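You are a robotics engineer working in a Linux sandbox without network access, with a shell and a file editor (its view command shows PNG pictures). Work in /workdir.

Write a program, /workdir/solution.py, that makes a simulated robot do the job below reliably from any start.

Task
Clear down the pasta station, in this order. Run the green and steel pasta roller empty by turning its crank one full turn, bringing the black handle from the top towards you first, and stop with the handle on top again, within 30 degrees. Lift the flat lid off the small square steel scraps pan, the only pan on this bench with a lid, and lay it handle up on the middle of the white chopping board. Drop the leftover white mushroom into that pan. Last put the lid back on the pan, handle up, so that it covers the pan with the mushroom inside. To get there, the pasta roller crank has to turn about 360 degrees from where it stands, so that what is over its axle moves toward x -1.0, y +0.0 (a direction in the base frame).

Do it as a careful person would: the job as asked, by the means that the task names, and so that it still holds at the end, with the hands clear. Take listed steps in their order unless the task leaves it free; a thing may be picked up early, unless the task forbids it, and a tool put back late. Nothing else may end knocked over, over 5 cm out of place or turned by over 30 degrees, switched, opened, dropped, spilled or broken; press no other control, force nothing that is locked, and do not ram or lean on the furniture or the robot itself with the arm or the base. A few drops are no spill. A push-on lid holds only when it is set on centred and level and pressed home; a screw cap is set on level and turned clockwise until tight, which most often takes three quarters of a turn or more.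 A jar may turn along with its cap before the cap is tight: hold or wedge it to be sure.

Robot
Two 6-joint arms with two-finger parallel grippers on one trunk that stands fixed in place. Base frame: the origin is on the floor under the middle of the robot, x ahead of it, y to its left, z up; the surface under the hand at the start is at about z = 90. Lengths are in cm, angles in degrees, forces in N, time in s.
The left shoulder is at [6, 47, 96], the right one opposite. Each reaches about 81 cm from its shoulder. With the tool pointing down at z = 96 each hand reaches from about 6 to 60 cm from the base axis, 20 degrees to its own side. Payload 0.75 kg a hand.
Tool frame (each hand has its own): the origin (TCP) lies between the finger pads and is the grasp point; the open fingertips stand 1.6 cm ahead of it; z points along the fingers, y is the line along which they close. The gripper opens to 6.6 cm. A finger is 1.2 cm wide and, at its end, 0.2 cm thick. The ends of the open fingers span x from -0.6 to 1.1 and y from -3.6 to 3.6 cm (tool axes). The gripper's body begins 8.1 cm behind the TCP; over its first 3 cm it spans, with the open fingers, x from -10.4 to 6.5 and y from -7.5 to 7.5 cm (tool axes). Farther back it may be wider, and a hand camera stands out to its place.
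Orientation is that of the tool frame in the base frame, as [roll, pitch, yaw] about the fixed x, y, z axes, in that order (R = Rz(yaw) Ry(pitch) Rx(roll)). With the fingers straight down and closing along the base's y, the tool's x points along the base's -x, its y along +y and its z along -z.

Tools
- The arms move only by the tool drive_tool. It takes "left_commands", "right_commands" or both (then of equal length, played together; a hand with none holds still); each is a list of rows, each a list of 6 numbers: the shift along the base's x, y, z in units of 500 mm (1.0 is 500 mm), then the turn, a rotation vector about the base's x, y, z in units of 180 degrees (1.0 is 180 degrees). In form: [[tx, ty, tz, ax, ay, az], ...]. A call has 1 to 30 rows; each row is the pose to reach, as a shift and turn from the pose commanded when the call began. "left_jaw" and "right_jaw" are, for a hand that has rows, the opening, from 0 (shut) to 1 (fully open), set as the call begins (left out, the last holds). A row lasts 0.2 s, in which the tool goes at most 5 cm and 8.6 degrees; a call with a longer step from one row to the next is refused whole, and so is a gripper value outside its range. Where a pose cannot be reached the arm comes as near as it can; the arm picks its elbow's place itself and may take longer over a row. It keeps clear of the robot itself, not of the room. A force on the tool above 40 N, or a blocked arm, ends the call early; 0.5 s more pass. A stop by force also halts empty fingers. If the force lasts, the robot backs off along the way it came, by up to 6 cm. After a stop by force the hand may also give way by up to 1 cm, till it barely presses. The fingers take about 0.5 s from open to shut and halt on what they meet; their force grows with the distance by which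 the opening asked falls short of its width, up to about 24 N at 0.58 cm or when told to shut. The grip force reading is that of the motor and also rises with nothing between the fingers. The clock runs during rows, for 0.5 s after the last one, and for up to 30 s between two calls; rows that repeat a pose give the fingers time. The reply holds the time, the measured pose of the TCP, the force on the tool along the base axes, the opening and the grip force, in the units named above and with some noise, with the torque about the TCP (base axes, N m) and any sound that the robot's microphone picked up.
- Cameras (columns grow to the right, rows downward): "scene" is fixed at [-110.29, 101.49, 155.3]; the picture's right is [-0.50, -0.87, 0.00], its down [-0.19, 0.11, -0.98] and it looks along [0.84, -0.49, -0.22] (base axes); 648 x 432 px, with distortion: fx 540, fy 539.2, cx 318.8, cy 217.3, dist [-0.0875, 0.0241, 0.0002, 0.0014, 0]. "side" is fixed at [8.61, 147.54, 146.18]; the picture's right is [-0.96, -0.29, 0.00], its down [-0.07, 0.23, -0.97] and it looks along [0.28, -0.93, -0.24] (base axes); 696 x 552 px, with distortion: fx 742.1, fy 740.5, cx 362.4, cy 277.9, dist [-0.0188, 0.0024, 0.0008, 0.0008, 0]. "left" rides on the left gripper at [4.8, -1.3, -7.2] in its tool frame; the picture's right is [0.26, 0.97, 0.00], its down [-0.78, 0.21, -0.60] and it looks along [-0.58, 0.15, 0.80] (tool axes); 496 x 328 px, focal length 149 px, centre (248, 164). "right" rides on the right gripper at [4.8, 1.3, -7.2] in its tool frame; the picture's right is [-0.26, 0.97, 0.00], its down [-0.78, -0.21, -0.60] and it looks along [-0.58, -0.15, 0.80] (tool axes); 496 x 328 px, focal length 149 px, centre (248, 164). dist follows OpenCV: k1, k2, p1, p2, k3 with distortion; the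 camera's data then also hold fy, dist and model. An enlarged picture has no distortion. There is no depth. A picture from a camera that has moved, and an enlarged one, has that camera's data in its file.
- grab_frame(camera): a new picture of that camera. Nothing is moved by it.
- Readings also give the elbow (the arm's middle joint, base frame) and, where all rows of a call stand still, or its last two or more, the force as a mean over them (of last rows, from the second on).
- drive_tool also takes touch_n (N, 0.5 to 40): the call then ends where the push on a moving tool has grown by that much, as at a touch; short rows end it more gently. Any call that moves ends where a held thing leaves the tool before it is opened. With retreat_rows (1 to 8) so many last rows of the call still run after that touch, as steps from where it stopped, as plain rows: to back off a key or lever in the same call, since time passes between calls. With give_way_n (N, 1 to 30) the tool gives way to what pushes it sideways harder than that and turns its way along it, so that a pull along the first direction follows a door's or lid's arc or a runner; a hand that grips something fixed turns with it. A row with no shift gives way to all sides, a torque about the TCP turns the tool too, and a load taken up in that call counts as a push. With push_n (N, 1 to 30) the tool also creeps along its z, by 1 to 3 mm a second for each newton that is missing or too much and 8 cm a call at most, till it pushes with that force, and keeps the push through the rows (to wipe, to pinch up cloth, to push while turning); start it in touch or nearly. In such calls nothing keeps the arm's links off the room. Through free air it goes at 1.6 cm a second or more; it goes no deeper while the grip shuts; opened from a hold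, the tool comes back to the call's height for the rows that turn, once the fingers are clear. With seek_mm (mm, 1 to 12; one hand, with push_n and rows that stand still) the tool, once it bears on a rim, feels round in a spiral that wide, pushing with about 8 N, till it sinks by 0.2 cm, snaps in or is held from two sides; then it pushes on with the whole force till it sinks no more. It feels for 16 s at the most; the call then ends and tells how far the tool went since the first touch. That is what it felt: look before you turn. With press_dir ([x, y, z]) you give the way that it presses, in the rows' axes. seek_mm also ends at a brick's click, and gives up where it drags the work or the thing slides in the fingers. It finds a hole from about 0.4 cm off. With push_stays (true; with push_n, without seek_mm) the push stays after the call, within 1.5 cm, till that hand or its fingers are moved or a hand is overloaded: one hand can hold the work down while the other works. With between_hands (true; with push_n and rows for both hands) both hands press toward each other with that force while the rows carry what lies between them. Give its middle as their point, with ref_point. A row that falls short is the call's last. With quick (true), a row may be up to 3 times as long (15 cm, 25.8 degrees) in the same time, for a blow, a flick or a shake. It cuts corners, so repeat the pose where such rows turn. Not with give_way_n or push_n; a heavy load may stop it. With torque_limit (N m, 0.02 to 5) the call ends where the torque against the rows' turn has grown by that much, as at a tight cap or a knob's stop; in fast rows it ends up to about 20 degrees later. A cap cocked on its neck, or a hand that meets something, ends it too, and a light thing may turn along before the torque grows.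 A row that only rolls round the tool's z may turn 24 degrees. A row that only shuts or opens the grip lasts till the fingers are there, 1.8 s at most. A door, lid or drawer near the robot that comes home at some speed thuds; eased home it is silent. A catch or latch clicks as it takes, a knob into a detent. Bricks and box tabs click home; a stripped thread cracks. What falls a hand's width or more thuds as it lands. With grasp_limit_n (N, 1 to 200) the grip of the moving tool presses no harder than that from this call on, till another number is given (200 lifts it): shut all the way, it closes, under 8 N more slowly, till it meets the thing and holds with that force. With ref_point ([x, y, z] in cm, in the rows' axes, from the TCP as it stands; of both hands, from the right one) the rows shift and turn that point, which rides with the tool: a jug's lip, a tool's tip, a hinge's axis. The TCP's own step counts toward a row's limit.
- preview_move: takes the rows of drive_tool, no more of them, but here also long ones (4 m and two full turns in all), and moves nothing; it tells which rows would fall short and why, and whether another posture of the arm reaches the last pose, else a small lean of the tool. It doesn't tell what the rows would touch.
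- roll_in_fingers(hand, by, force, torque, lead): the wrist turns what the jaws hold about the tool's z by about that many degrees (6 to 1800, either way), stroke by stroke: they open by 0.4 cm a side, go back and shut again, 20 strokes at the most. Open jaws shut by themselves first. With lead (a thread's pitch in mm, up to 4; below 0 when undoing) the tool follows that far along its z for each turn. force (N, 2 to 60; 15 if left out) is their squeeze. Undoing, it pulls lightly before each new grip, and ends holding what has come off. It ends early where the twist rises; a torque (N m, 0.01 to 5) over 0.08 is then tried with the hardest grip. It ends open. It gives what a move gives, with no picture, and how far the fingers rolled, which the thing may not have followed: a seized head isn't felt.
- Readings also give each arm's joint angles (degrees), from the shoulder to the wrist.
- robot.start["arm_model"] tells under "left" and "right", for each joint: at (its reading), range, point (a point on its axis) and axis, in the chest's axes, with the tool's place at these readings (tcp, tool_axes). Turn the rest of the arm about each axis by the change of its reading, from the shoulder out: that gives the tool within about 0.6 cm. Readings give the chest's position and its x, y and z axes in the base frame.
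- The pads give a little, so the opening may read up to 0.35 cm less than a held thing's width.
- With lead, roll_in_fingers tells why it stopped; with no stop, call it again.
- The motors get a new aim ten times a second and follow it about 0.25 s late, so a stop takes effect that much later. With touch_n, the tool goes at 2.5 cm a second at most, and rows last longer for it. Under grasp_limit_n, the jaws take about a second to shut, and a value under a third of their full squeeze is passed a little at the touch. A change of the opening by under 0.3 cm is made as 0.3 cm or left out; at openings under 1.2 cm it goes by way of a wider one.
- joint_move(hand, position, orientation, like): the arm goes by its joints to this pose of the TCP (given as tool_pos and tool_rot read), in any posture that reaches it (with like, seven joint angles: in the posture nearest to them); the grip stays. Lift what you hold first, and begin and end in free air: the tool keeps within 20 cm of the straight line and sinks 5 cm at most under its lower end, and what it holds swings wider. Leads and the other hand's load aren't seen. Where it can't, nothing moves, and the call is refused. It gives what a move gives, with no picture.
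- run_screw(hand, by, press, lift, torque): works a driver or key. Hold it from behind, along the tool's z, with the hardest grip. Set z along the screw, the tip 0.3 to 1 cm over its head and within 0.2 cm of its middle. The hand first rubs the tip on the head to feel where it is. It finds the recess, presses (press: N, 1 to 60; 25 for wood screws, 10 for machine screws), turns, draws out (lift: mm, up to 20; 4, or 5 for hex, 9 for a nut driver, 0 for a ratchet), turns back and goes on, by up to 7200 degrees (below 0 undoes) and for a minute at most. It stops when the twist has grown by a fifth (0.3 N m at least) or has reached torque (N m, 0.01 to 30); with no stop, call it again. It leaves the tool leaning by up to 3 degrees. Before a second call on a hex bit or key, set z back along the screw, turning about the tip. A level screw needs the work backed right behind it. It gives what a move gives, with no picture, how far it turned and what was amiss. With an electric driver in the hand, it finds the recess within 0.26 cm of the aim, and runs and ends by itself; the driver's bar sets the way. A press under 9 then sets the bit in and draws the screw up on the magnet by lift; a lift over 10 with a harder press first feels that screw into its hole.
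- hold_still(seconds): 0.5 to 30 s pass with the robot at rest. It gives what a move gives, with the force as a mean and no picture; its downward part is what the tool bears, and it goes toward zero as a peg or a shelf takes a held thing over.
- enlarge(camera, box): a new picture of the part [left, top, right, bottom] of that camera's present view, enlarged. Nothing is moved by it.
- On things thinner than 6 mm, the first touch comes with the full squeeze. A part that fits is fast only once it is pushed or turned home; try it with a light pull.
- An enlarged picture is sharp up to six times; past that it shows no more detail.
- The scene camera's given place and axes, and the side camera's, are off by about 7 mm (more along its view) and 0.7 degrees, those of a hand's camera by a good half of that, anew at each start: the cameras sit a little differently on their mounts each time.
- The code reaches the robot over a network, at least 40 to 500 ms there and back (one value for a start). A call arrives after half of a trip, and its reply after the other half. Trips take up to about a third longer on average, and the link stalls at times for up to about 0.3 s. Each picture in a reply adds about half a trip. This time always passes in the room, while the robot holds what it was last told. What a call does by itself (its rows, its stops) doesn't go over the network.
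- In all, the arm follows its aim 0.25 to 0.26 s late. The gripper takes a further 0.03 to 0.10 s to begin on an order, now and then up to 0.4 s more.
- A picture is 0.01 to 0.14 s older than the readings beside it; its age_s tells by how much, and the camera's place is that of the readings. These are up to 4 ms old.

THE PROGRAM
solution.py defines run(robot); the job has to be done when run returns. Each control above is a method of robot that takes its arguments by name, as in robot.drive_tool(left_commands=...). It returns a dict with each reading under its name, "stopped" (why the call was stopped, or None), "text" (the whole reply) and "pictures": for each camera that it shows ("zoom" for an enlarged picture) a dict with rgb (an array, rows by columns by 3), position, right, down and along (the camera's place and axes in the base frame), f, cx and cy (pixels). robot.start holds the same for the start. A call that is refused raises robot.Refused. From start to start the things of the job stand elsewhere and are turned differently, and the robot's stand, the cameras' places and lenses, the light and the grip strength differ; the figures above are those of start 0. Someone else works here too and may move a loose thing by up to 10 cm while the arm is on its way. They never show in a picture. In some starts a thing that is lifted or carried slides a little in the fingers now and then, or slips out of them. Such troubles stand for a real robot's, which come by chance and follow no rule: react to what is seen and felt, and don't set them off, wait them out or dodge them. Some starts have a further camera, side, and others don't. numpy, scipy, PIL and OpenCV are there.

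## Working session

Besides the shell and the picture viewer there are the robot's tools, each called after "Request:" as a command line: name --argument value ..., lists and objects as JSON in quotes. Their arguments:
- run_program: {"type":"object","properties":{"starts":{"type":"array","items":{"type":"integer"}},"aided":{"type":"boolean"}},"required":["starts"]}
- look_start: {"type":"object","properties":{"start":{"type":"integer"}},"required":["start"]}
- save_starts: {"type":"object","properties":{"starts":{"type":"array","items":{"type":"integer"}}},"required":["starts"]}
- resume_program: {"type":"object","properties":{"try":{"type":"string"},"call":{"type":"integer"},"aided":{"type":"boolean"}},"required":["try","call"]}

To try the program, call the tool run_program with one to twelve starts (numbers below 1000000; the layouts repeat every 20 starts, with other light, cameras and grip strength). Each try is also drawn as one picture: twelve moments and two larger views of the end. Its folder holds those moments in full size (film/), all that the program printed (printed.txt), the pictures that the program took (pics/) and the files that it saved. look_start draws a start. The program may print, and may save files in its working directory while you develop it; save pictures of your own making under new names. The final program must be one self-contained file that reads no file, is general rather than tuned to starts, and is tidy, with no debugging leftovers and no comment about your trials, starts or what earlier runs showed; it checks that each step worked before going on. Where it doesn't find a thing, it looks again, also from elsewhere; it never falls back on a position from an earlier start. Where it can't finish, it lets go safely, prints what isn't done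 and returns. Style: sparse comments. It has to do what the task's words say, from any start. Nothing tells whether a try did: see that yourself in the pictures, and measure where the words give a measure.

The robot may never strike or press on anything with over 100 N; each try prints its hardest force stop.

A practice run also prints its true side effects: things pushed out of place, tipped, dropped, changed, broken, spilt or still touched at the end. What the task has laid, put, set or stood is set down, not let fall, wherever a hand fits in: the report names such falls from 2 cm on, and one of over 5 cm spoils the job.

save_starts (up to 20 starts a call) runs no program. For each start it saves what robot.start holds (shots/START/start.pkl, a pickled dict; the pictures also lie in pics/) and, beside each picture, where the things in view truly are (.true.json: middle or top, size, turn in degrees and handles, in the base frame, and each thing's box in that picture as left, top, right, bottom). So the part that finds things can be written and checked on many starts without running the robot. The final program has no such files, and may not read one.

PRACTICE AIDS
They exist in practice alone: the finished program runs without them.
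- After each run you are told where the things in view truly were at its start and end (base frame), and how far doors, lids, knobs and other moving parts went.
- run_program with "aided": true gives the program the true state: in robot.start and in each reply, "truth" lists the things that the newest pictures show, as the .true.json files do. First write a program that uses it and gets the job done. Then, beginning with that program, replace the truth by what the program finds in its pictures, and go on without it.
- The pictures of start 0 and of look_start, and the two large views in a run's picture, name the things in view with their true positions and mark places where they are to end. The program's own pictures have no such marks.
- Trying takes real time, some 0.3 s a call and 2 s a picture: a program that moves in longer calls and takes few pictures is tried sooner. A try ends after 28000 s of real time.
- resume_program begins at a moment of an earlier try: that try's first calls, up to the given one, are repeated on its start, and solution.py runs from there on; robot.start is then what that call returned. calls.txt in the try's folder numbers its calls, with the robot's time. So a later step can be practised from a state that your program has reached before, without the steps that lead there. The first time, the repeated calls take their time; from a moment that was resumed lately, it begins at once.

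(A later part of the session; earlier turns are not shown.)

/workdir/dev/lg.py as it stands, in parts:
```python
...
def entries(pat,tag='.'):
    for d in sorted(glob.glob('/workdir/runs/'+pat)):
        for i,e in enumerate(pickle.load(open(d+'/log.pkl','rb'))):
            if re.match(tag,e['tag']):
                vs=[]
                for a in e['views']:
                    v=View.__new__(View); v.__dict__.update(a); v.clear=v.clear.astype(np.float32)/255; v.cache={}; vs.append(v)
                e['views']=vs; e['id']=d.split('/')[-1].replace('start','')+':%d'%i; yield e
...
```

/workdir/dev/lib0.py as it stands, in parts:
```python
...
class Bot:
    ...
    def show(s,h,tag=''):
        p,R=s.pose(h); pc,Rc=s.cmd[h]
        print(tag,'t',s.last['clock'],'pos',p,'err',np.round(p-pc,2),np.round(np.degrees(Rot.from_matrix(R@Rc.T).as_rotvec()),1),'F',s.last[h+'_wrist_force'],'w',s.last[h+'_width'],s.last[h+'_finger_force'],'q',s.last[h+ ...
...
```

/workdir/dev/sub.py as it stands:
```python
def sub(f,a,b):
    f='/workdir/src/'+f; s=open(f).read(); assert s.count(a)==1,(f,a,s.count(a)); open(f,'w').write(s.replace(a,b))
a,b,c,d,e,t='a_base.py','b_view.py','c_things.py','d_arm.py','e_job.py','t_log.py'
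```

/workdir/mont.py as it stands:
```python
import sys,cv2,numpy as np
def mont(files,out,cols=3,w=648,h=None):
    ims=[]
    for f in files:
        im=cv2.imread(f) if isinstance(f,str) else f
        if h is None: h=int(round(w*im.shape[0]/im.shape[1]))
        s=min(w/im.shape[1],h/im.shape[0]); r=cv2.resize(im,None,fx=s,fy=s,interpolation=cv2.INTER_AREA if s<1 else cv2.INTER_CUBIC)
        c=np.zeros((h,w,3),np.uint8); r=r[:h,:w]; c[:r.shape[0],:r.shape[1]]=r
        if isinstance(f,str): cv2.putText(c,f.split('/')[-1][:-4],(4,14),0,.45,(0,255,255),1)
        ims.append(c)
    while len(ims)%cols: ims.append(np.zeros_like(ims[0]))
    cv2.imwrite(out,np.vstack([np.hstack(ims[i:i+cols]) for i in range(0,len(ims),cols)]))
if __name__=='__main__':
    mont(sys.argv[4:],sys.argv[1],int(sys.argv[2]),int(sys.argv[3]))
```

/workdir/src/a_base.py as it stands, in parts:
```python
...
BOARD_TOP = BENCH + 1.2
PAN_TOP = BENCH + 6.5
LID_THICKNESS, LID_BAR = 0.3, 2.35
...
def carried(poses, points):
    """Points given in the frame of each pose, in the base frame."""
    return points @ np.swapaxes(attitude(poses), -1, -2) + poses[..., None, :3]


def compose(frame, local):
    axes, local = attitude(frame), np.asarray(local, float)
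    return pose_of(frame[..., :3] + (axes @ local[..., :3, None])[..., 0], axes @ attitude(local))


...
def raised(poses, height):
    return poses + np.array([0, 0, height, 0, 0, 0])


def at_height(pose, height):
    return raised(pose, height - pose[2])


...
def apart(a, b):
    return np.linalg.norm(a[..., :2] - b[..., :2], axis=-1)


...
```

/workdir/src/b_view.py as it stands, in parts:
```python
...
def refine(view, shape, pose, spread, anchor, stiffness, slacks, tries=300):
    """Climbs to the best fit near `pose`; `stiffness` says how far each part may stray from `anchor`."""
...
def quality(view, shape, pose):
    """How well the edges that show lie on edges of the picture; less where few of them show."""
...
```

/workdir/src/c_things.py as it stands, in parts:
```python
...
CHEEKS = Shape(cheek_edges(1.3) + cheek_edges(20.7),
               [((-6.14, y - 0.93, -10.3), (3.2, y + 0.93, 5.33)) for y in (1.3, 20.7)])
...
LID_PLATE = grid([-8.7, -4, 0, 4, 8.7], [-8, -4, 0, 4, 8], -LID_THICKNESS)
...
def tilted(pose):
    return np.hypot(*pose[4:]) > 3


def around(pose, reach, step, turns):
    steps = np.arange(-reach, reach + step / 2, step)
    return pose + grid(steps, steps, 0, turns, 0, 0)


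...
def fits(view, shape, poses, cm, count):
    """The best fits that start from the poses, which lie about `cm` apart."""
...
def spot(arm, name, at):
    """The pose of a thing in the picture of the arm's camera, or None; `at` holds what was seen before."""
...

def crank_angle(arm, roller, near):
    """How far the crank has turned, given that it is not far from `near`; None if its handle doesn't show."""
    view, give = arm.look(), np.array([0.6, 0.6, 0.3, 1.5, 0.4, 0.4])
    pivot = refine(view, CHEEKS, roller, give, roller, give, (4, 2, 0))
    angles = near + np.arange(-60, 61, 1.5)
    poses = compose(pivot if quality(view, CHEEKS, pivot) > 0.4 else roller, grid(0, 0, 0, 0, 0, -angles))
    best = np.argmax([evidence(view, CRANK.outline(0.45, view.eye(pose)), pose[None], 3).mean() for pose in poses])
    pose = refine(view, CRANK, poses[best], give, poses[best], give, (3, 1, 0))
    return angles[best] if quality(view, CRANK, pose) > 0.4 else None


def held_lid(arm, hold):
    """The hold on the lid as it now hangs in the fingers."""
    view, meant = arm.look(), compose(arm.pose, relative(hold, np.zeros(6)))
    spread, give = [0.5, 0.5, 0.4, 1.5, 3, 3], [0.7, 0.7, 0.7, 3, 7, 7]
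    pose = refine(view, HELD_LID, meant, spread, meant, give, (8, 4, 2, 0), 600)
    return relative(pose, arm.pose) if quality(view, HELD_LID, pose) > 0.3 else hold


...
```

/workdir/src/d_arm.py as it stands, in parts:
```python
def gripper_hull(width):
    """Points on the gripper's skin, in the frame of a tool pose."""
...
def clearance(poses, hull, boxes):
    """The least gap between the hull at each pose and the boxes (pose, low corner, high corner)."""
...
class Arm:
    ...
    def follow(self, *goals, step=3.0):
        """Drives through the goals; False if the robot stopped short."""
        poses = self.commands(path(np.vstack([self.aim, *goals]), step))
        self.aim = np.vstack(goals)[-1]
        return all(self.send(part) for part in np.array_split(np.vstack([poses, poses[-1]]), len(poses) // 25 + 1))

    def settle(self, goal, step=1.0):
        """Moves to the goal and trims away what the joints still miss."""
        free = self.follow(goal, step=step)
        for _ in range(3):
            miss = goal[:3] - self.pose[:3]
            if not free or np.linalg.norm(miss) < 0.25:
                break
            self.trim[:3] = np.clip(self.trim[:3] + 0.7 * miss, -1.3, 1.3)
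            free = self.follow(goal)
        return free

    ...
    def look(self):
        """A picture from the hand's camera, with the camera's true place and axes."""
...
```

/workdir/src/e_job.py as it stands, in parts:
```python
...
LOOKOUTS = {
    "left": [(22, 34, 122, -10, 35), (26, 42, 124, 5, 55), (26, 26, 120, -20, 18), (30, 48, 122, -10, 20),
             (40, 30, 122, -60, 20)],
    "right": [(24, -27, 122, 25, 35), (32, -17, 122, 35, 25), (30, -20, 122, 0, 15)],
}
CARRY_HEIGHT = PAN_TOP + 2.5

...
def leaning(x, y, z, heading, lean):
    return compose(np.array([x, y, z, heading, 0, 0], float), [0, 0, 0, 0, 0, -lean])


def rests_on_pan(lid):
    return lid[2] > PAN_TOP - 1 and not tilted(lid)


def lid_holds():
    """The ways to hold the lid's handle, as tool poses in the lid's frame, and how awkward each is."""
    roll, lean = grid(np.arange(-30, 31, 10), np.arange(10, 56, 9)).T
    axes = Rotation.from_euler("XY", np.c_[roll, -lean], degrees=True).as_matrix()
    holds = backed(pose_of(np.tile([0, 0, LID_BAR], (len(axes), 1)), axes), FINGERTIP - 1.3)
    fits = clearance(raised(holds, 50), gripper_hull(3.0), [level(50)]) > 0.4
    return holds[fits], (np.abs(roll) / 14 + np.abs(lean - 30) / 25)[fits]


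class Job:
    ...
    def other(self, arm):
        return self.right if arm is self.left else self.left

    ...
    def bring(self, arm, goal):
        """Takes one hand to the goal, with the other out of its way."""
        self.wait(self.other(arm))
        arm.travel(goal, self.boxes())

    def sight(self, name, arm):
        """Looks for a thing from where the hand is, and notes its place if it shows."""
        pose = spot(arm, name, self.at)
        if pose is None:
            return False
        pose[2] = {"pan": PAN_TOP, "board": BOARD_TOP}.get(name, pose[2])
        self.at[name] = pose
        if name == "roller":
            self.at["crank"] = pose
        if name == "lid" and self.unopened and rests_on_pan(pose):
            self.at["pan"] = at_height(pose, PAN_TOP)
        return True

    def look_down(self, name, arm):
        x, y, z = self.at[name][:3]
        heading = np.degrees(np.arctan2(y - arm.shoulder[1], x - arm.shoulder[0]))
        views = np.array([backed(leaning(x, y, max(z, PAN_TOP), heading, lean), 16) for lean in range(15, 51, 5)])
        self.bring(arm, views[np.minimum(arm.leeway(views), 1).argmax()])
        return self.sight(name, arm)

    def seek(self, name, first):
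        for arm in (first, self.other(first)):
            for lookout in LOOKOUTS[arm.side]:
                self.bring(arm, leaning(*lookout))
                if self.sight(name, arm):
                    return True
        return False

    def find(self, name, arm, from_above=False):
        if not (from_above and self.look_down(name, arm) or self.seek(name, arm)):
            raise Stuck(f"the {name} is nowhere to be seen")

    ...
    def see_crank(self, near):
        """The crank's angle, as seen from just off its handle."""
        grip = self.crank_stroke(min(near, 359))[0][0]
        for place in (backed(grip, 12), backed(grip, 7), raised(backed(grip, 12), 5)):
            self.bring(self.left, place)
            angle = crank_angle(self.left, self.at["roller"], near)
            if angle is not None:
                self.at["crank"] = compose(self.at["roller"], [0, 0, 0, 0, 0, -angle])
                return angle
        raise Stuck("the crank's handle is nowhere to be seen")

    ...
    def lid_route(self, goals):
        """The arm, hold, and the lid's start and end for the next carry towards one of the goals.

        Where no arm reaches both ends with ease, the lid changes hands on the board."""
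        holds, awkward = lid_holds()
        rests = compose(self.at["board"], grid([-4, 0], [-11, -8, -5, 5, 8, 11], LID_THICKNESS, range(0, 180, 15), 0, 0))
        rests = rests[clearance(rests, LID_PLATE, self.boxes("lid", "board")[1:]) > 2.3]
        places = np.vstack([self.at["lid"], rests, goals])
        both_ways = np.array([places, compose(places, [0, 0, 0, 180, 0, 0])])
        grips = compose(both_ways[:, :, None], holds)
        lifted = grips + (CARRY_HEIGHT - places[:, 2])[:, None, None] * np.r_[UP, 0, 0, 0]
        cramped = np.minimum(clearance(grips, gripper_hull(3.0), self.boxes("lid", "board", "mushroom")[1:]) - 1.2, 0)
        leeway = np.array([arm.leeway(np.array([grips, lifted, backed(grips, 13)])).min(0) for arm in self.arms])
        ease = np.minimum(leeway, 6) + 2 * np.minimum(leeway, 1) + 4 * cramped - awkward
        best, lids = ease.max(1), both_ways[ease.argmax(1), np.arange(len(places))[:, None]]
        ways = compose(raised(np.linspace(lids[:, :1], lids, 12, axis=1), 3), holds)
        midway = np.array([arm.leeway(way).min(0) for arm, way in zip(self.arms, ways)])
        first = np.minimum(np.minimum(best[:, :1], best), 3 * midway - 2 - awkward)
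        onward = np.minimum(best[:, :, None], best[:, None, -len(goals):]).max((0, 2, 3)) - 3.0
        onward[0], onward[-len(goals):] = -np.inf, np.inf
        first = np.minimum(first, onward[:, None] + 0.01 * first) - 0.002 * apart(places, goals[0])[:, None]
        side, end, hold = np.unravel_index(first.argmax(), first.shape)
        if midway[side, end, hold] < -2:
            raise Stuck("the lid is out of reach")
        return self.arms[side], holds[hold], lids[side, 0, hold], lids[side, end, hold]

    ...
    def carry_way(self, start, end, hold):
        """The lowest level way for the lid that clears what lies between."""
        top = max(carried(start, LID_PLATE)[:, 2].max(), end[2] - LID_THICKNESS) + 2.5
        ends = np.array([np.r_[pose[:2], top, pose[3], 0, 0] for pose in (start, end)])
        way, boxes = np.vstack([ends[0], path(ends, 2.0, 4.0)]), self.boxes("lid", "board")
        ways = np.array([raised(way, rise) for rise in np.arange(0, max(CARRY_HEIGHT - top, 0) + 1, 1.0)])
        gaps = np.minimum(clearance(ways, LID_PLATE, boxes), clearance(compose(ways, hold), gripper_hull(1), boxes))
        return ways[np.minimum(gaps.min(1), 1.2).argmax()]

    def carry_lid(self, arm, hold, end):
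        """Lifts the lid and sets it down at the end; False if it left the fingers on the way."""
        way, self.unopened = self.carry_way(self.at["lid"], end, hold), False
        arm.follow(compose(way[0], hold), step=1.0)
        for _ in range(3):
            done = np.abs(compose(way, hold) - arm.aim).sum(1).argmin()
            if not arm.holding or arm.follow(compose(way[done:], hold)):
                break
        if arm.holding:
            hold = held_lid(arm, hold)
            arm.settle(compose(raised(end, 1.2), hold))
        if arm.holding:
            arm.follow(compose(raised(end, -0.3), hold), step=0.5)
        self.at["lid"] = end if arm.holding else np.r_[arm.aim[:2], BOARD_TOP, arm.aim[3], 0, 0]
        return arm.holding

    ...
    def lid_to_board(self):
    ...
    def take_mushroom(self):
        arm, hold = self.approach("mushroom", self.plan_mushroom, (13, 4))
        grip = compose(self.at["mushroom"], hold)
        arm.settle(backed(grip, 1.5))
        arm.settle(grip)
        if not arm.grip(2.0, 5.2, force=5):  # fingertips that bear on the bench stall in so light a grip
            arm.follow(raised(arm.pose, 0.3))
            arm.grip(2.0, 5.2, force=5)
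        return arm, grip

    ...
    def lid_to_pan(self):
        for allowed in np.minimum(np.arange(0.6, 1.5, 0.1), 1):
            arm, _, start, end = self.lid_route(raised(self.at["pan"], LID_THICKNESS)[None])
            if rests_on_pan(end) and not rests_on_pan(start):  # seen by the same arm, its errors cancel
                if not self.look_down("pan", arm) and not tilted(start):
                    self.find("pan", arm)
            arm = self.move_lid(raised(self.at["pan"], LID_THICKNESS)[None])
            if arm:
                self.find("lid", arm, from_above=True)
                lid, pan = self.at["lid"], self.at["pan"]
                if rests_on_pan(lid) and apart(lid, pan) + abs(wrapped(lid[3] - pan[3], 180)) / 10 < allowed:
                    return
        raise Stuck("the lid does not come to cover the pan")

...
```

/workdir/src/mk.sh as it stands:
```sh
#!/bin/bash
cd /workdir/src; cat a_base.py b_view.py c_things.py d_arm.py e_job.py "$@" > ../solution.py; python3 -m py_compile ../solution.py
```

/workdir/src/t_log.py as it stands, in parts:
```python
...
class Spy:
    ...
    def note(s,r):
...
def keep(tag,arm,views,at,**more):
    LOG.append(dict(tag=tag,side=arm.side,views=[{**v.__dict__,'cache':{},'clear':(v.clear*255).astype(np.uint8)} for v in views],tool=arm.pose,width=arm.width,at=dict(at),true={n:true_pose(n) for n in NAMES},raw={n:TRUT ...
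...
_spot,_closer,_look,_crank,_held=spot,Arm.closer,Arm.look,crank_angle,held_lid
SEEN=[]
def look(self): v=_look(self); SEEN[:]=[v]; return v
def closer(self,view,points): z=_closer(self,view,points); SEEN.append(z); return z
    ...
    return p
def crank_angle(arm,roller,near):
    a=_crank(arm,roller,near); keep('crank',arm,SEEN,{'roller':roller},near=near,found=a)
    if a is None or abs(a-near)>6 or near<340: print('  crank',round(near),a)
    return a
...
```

View /workdir/my/a.png

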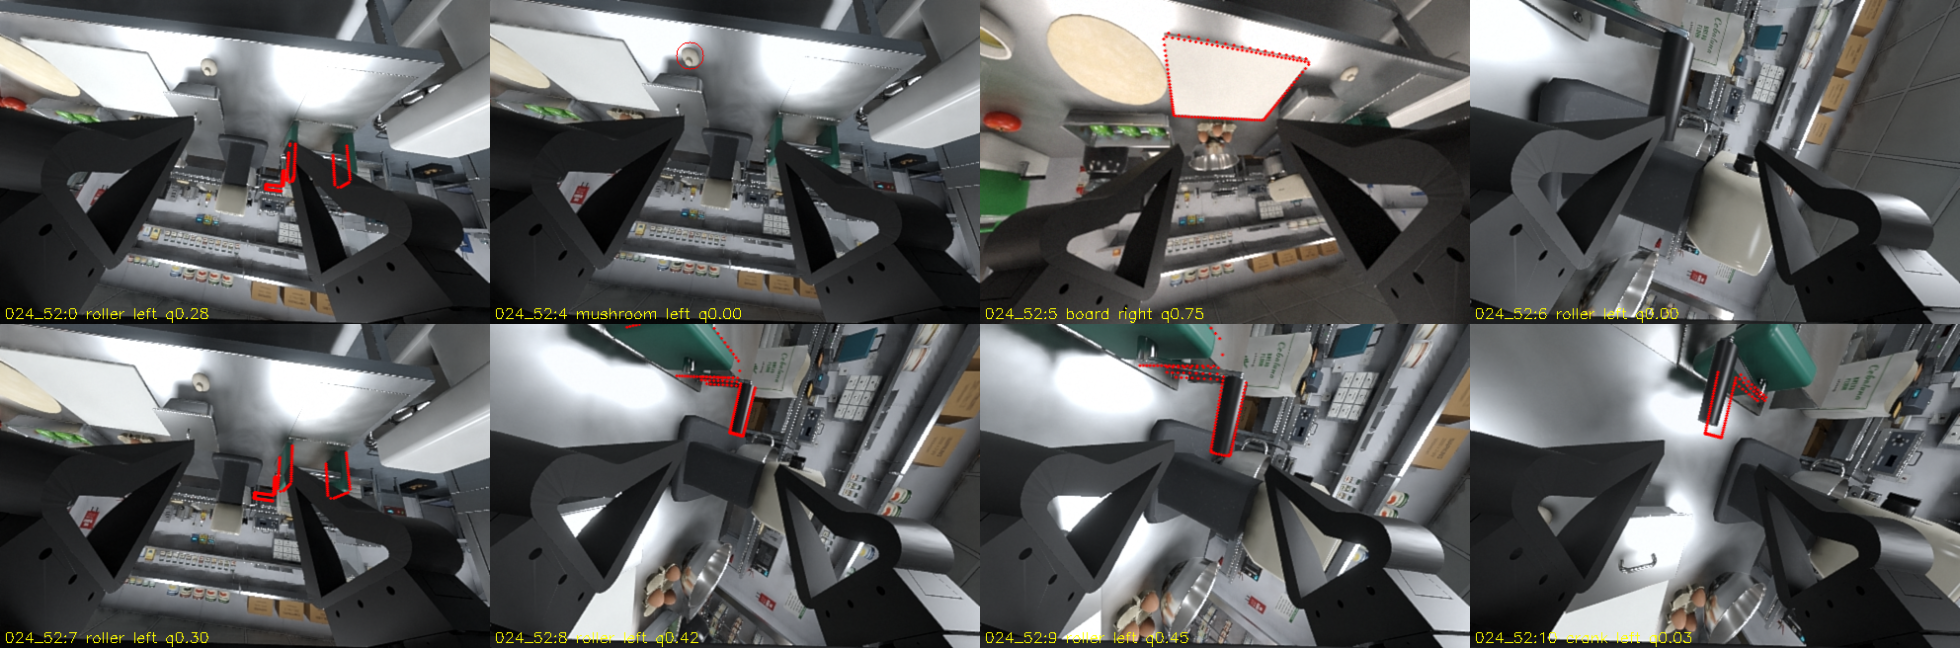

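```bash
cd /workdir/dev && cat > t19.py <<'EOF'
from lg import *
for e in list(entries('02[34]*','crank')):
    v=e['views'][0]; roller=e['at']['roller']
    give=np.array([0.6, 0.6, 0.3, 1.5, 0.4, 0.4])
    p=refine(v, CHEEKS, roller, give, roller, give, (4, 2, 0))
    t0=time.time()
    F=fits(v,CHEEKS,around(roller,3,0.6,np.arange(-4,5,2)),0.6,3)
    w=max(F,key=lambda f:quality(v,CHEEKS,f))
    print(e['id'],round(e['near']),e['found'],'near',(p-roller)[:4].round(1),'%.2f'%quality(v,CHEEKS,p),'wide',(w-roller)[:4].round(1),'%.2f'%quality(v,CHEEKS,w),'%.1fs'%(time.time()-t0))
EOF
python t19.py
```

```text
023_23:6 360 360.1348652585642 near [-0.   0.1 -0.1  0.2] 0.52 wide [ 0.   0.  -0.   1.3] 0.52 0.2s
023_29:6 359 360.628294925714 near [-0.1  0.  -0.1  0.3] 0.52 wide [-0.  -0.  -0.1  1.2] 0.52 0.2s
023_30:6 360 359.71696477756353 near [-0. -0. -0.  0.] 0.52 wide [ 0.1  0.  -0.1  0.1] 0.53 0.2s
023_31:6 359 360.9512512925633 near [ 0.2 -0.1  0.  -0.2] 0.29 wide [ 2.2  0.  -0.1  3.3] 0.49 0.2s
023_32:6 359 359.1738008590753 near [-0.1  0.  -0.1  0.1] 0.50 wide [-0.  -0.1 -0.   2.8] 0.50 0.2s
023_34:6 359 361.9144616447696 near [ 0.2 -0.2  0.1 -0.3] 0.27 wide [ 3.   0.1 -0.1  7.4] 0.45 0.2s
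023_35:6 359 357.53898635654656 near [-0.1  0.1 -0.   0.3] 0.44 wide [ 0.2  0.1 -0.1  3. ] 0.45 0.2s
023_36:6 360 361.3416608265592 near [-0.1  0.1 -0.1  0.4] 0.39 wide [-0.  -0.  -0.   2.6] 0.39 0.2s
024_37:8 359 358.5472289282456 near [-0.2 -0.1 -0.2  0.4] 0.51 wide [ 0.3 -0.3 -0.2  9.1] 0.54 0.2s
024_38:6 359 363.2462866694671 near [-0.  0. -0. -0.] 0.53 wide [ 0.   0.  -0.   0.4] 0.53 0.2s
024_39:6 359 362.4037759640507 near [ 0.2 -0.1  0.  -0.4] 0.65 wide [ 0.2 -0.1  0.  -0.8] 0.65 0.2s
024_40:6 359 359.1178681155973 near [-0.3  0.1 -0.1  0.3] 0.56 wide [-0.2 -0.1  0.   4.5] 0.57 0.2s
024_43:6 358 362.4281878186638 near [ 0.5 -0.   0.1 -0.4] 0.39 wide [ 2.7  0.1 -0.   5.5] 0.56 0.2s
024_44:7 359 363.5076374930552 near [ 0.2 -0.   0.1 -0.1] 0.54 wide [0.8 0.1 0.  1. ] 0.54 0.2s
024_45:6 359 358.6323944472769 near [-0.2 -0.  -0.1  0.1] 0.49 wide [-0.1 -0.1 -0.   2.3] 0.49 0.1s
024_52:10 85 80.48424192768954 near [-0.9  0.7 -0.3 -0.2] 0.49 wide [-2.2  0.2  0.  -2.7] 0.69 0.2s
024_52:11 80 63.98424192768954 near [-2.1  0.4 -0.1 -2.4] 0.77 wide [-2.1  0.3 -0.  -3.1] 0.81 0.2s
024_52:12 64 60.98424192768954 near [-0.6  0.5 -0.2  0.3] 0.43 wide [-2.1  0.2 -0.1 -3.4] 0.69 0.1s
024_52:13 61 56.48424192768954 near [-0.7  0.4 -0.3  0.9] 0.47 wide [-2.1  0.2 -0.  -3.2] 0.70 0.1s
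024_52:14 56 39.98424192768954 near [-0.7  0.7 -0.3  0. ] 0.45 wide [-2.   0.3 -0.1 -3.7] 0.72 0.2s
024_52:15 40 None near [-0.5  0.4 -0.3  0.2] 0.37 wide [-2.   0.1 -0.  -3.2] 0.51 0.2s
024_52:16 40 None near [-0.6  0.4 -0.3 -0.1] 0.37 wide [-1.8  0.2 -0.1 -2.1] 0.41 0.1s
024_52:17 40 None near [-0.5  0.5 -0.1  0.2] 0.39 wide [-2.1  0.1 -0.  -2.8] 0.64 0.1s
024_53:6 359 361.54038672063484 near [ 0.1 -0.2  0.1 -0.7] 0.64 wide [ 0.2 -0.2 -0.  -1.8] 0.64 0.2s
024_56:6 360 360.4275294533646 near [-0.   0.1 -0.1  0.2] 0.44 wide [ 0.6 -0.5 -0.  15.5] 0.47 0.1s
```

```bash
cd /workdir/dev && cat > p1_edit.py <<'EOF'
from sub import *
# lid hold and carry
sub(e,'np.tile([0, 0, LID_BAR], (len(axes), 1))','np.tile([-0.35, 0, LID_BAR], (len(axes), 1))')
sub(e,'CARRY_HEIGHT = PAN_TOP + 2.5','LID_LIFT = 4.0  # leaves room for the lid to tip in the fingers\nCARRY_HEIGHT = PAN_TOP + LID_THICKNESS + LID_LIFT')
sub(e,'''        top = max(carried(start, LID_PLATE)[:, 2].max(), end[2] - LID_THICKNESS) + 2.5
''','''        top = max(carried(start, LID_PLATE)[:, 2].max() + LID_THICKNESS, end[2]) + LID_LIFT
''')
sub(e,'''        gaps = np.minimum(clearance(ways, LID_PLATE, boxes), clearance(compose(ways, hold), gripper_hull(1), boxes))
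''','''        gaps = np.minimum(clearance(raised(ways, 1.5 - LID_LIFT), LID_PLATE, boxes),
                          clearance(compose(ways, hold), gripper_hull(1), boxes))
''')
sub(e,'''            hold = held_lid(arm, hold)
            arm.settle(compose(raised(end, 1.2), hold))
''','''            hold = held_lid(arm, hold)
            arm.follow(compose(raised(end, 3), hold))
        if arm.holding:
            arm.settle(compose(raised(end, 1.2), hold))
''')
sub(e,'''np.linspace(lids[:, :1], lids, 12, axis=1), 3), holds)''','''np.linspace(lids[:, :1], lids, 12, axis=1), LID_LIFT), holds)''')
# pan hidden
sub(e,'''                if not self.look_down("pan", arm) and not tilted(start):
                    self.find("pan", arm)
''','''                if not self.look_down("pan", arm):
                    if tilted(start):
                        self.lid_to_board()
                    self.find("pan", arm, from_above=True)
''')
# seek
sub(e,'''    "left": [(22, 34, 122, -10, 35), (26, 42, 124, 5, 55), (26, 26, 120, -20, 18), (30, 48, 122, -10, 20),
             (40, 30, 122, -60, 20)],''','''    "left": [(22, 34, 122, -10, 35), (26, 52, 127, -30, 48), (26, 32, 127, 0, 50), (22, 42, 122, -50, 40),
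             (22, 32, 127, -20, 25), (40, 30, 122, -60, 20)],''')
sub(e,'''    def sight(self, name, arm):
        """Looks for a thing from where the hand is, and notes its place if it shows."""
        pose = spot(arm, name, self.at)
        if pose is None:
            return False
        pose[2] = {"pan": PAN_TOP, "board": BOARD_TOP}.get(name, pose[2])
        self.at[name] = pose
        if name == "roller":
            self.at["crank"] = pose
        if name == "lid" and self.unopened and rests_on_pan(pose):
            self.at["pan"] = at_height(pose, PAN_TOP)
        return True
''','''    def note(self, name, pose):
        self.at[name] = at_height(pose, {"pan": PAN_TOP, "board": BOARD_TOP}.get(name, pose[2]))
        if name == "roller":
            self.at["crank"] = pose
        if name == "lid" and self.unopened and rests_on_pan(pose):
            self.at["pan"] = at_height(pose, PAN_TOP)

    def sight(self, name, arm):
        """Looks for a thing from where the hand is, and notes its place if it shows."""
        pose = spot(arm, name, self.at)
        if pose is not None:
            self.note(name, pose)
        return pose is not None
''')
sub(e,'''        for arm in (first, self.other(first)):
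            for lookout in LOOKOUTS[arm.side]:
                self.bring(arm, leaning(*lookout))
                if self.sight(name, arm):
                    return True
        return False
''','''        """Goes from lookout to lookout till a thing shows where it has shown before, or no lookout is left."""
        before, sightings = [self.at[name]] if name in self.at else [], []
        for arm, lookout in [(arm, place) for arm in (first, self.other(first)) for place in LOOKOUTS[arm.side]]:
            self.bring(arm, leaning(*lookout))
            pose = spot(arm, name, self.at)
            if pose is not None:
                sightings.append(pose)
                if any(apart(pose, other) < 3 for other in before + sightings[:-1]):
                    break
        if sightings:
            self.note(name, sightings[-1])
        return bool(sightings)
''')
# crank recovery
sub(c,'''def crank_angle(arm, roller, near):
    """How far the crank has turned, given that it is not far from `near`; None if its handle doesn't show."""
    view, give = arm.look(), np.array([0.6, 0.6, 0.3, 1.5, 0.4, 0.4])
''','''def roller_by_cheeks(view, roller):
    """The roller's pose whatever the crank's angle; unchanged unless its cheeks show plainly."""
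    pose = max(fits(view, CHEEKS, around(roller, 3, 0.6, 0), 0.6, 3), key=lambda fit: quality(view, CHEEKS, fit))
    return pose * [1, 1, 1, 1, 0, 0] if quality(view, CHEEKS, pose) > 0.62 else roller


def crank_angle(view, roller, near):
    """How far the crank has turned, given that it is not far from `near`; None if its handle doesn't show."""
    give = np.array([0.6, 0.6, 0.3, 1.5, 0.4, 0.4])
''')
sub(e,'''            angle = crank_angle(self.left, self.at["roller"], near)
''','''            view = self.left.look()
            if 30 < near < 330:  # the handle was missed, so the roller may be off
                self.at["roller"] = roller_by_cheeks(view, self.at["roller"])
            angle = crank_angle(view, self.at["roller"], near)
''')
sub(t,'''def crank_angle(arm,roller,near):
    a=_crank(arm,roller,near); keep('crank',arm,SEEN,''','''def crank_angle(view,roller,near):
    a=_crank(view,roller,near); keep('crank',ARM[0],SEEN,''')
sub(t,'def look(self): v=_look(self);','ARM=[0]\ndef look(self): ARM[0]=self; v=_look(self);')
# settle rounds
sub(d,'''    def settle(self, goal, step=1.0):''','''    def settle(self, goal, step=1.0, rounds=3):''')
sub(d,'''        for _ in range(3):
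            miss = goal''','''        for _ in range(rounds):
            miss = goal''')
sub(e,'''        arm.settle(grip)
''','''        arm.settle(grip, rounds=1)
''')
EOF
python p1_edit.py && python t10.py; python t18.py | head -3
```

```text
0 l0>-74 h5,-55 lee2.5 r105>0 h0,-37 lee9.1 | r0>105 h0,-37 lee9.1 l-74>0 h5,-55 lee2.5 | 0.9s
1 r0>0 h13,-47 lee0.7 | r0>0 h13,-47 lee0.7 | 0.8s
2 l0>-60 h0,-55 lee1.4 r119>29 h-17,-29 lee6.6 | r29>119 h-17,-29 lee6.6 l-60>0 h0,-55 lee1.4 | 0.8s
3 l0>-74 h5,-55 lee2.5 r105>0 h0,-37 lee9.1 | r0>105 h0,-37 lee9.1 l-74>0 h5,-55 lee2.5 | 0.8s
4 l0>-90 h13,-47 lee0.8 r90>29 h-13,-47 lee4.8 | r29>-15 h13,-47 lee2.3 l-15>0 h-5,-55 lee2.6 | 0.8s
5 l0>-74 h5,-55 lee2.5 r105>0 h0,-37 lee9.1 | r0>105 h0,-37 lee9.1 l-74>0 h5,-55 lee2.5 | 0.8s
6 r0>0 h13,-47 lee0.7 | r0>0 h13,-47 lee0.7 | 0.8s
7 l0>-74 h5,-55 lee2.5 r105>0 h0,-37 lee9.1 | r0>105 h0,-37 lee9.1 l-74>0 h5,-55 lee2.5 | 1.0s
8 l0>-60 h0,-55 lee1.4 r119>29 h-17,-29 lee6.6 | r29>119 h-17,-29 lee6.6 l-60>0 h0,-55 lee1.4 | 0.8s
9 l0>-74 h5,-55 lee2.5 r105>0 h0,-37 lee9.1 | r0>105 h0,-37 lee9.1 l-74>0 h5,-55 lee2.5 | 0.8s
10 l0>-74 h5,-55 lee2.5 r105>0 h0,-37 lee9.1 | r0>105 h0,-37 lee9.1 l-74>0 h5,-55 lee2.5 | 0.8s
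11 l0>-74 h5,-55 lee2.5 r105>0 h0,-37 lee9.1 | r0>105 h0,-37 lee9.1 l-74>0 h5,-55 lee2.5 | 0.8s
12 l0>-60 h0,-55 lee1.4 r119>29 h-17,-29 lee6.6 | r29>119 h-17,-29 lee6.6 l-60>0 h0,-55 lee1.4 | 0.9s
13 l0>-90 h6,-46 lee3.8 r90>0 h0,-37 lee8.1 | r0>105 h-6,-46 lee3.8 l-74>0 h6,-46 lee5.2 | 0.8s
14 r0>0 h13,-47 lee0.7 | r0>0 h13,-47 lee0.7 | 0.9s
15 l0>-74 h5,-55 lee2.5 r105>0 h0,-37 lee9.1 | r0>105 h0,-37 lee9.1 l-74>0 h5,-55 lee2.5 | 0.9s
16 l0>-74 h5,-55 lee2.5 r105>0 h0,-37 lee9.1 | r0>105 h0,-37 lee9.1 l-74>0 h5,-55 lee2.5 | 0.8s
17 l0>-90 h13,-47 lee4.0 r90>0 h0,-37 lee9.3 | r0>-45 h17,-29 lee7.7 l-45>0 h0,-55 lee3.7 | 0.9s
18 l0>-60 h0,-55 lee1.4 r119>29 h-17,-29 lee6.6 | r29>119 h-17,-29 lee6.6 l-60>0 h0,-55 lee1.4 | 0.9s
19 l0>-90 h13,-47 lee4.0 r90>0 h0,-37 lee9.3 | r0>-45 h17,-29 lee7.7 l-45>0 h0,-55 lee3.7 | 1.0s
[1, 0, 0]
   [ 26.  22. 127.  10.  50.] [1.   0.67 0.42] [1.   0.12] [  5. -28.] [-80.  88. -61.  53. 107. -69.]
   [ 26.  22. 127.  20.  55.] [1.   0.3  0.25] [1. 0.] [  5. -31.] [-81.  84. -60.  60. 112. -76.]
```

```bash
cd /workdir && bash src/mk.sh t_log.py && python -c "import ast;ast.parse(open('solution.py').read())"
```

```text
(no output)
```

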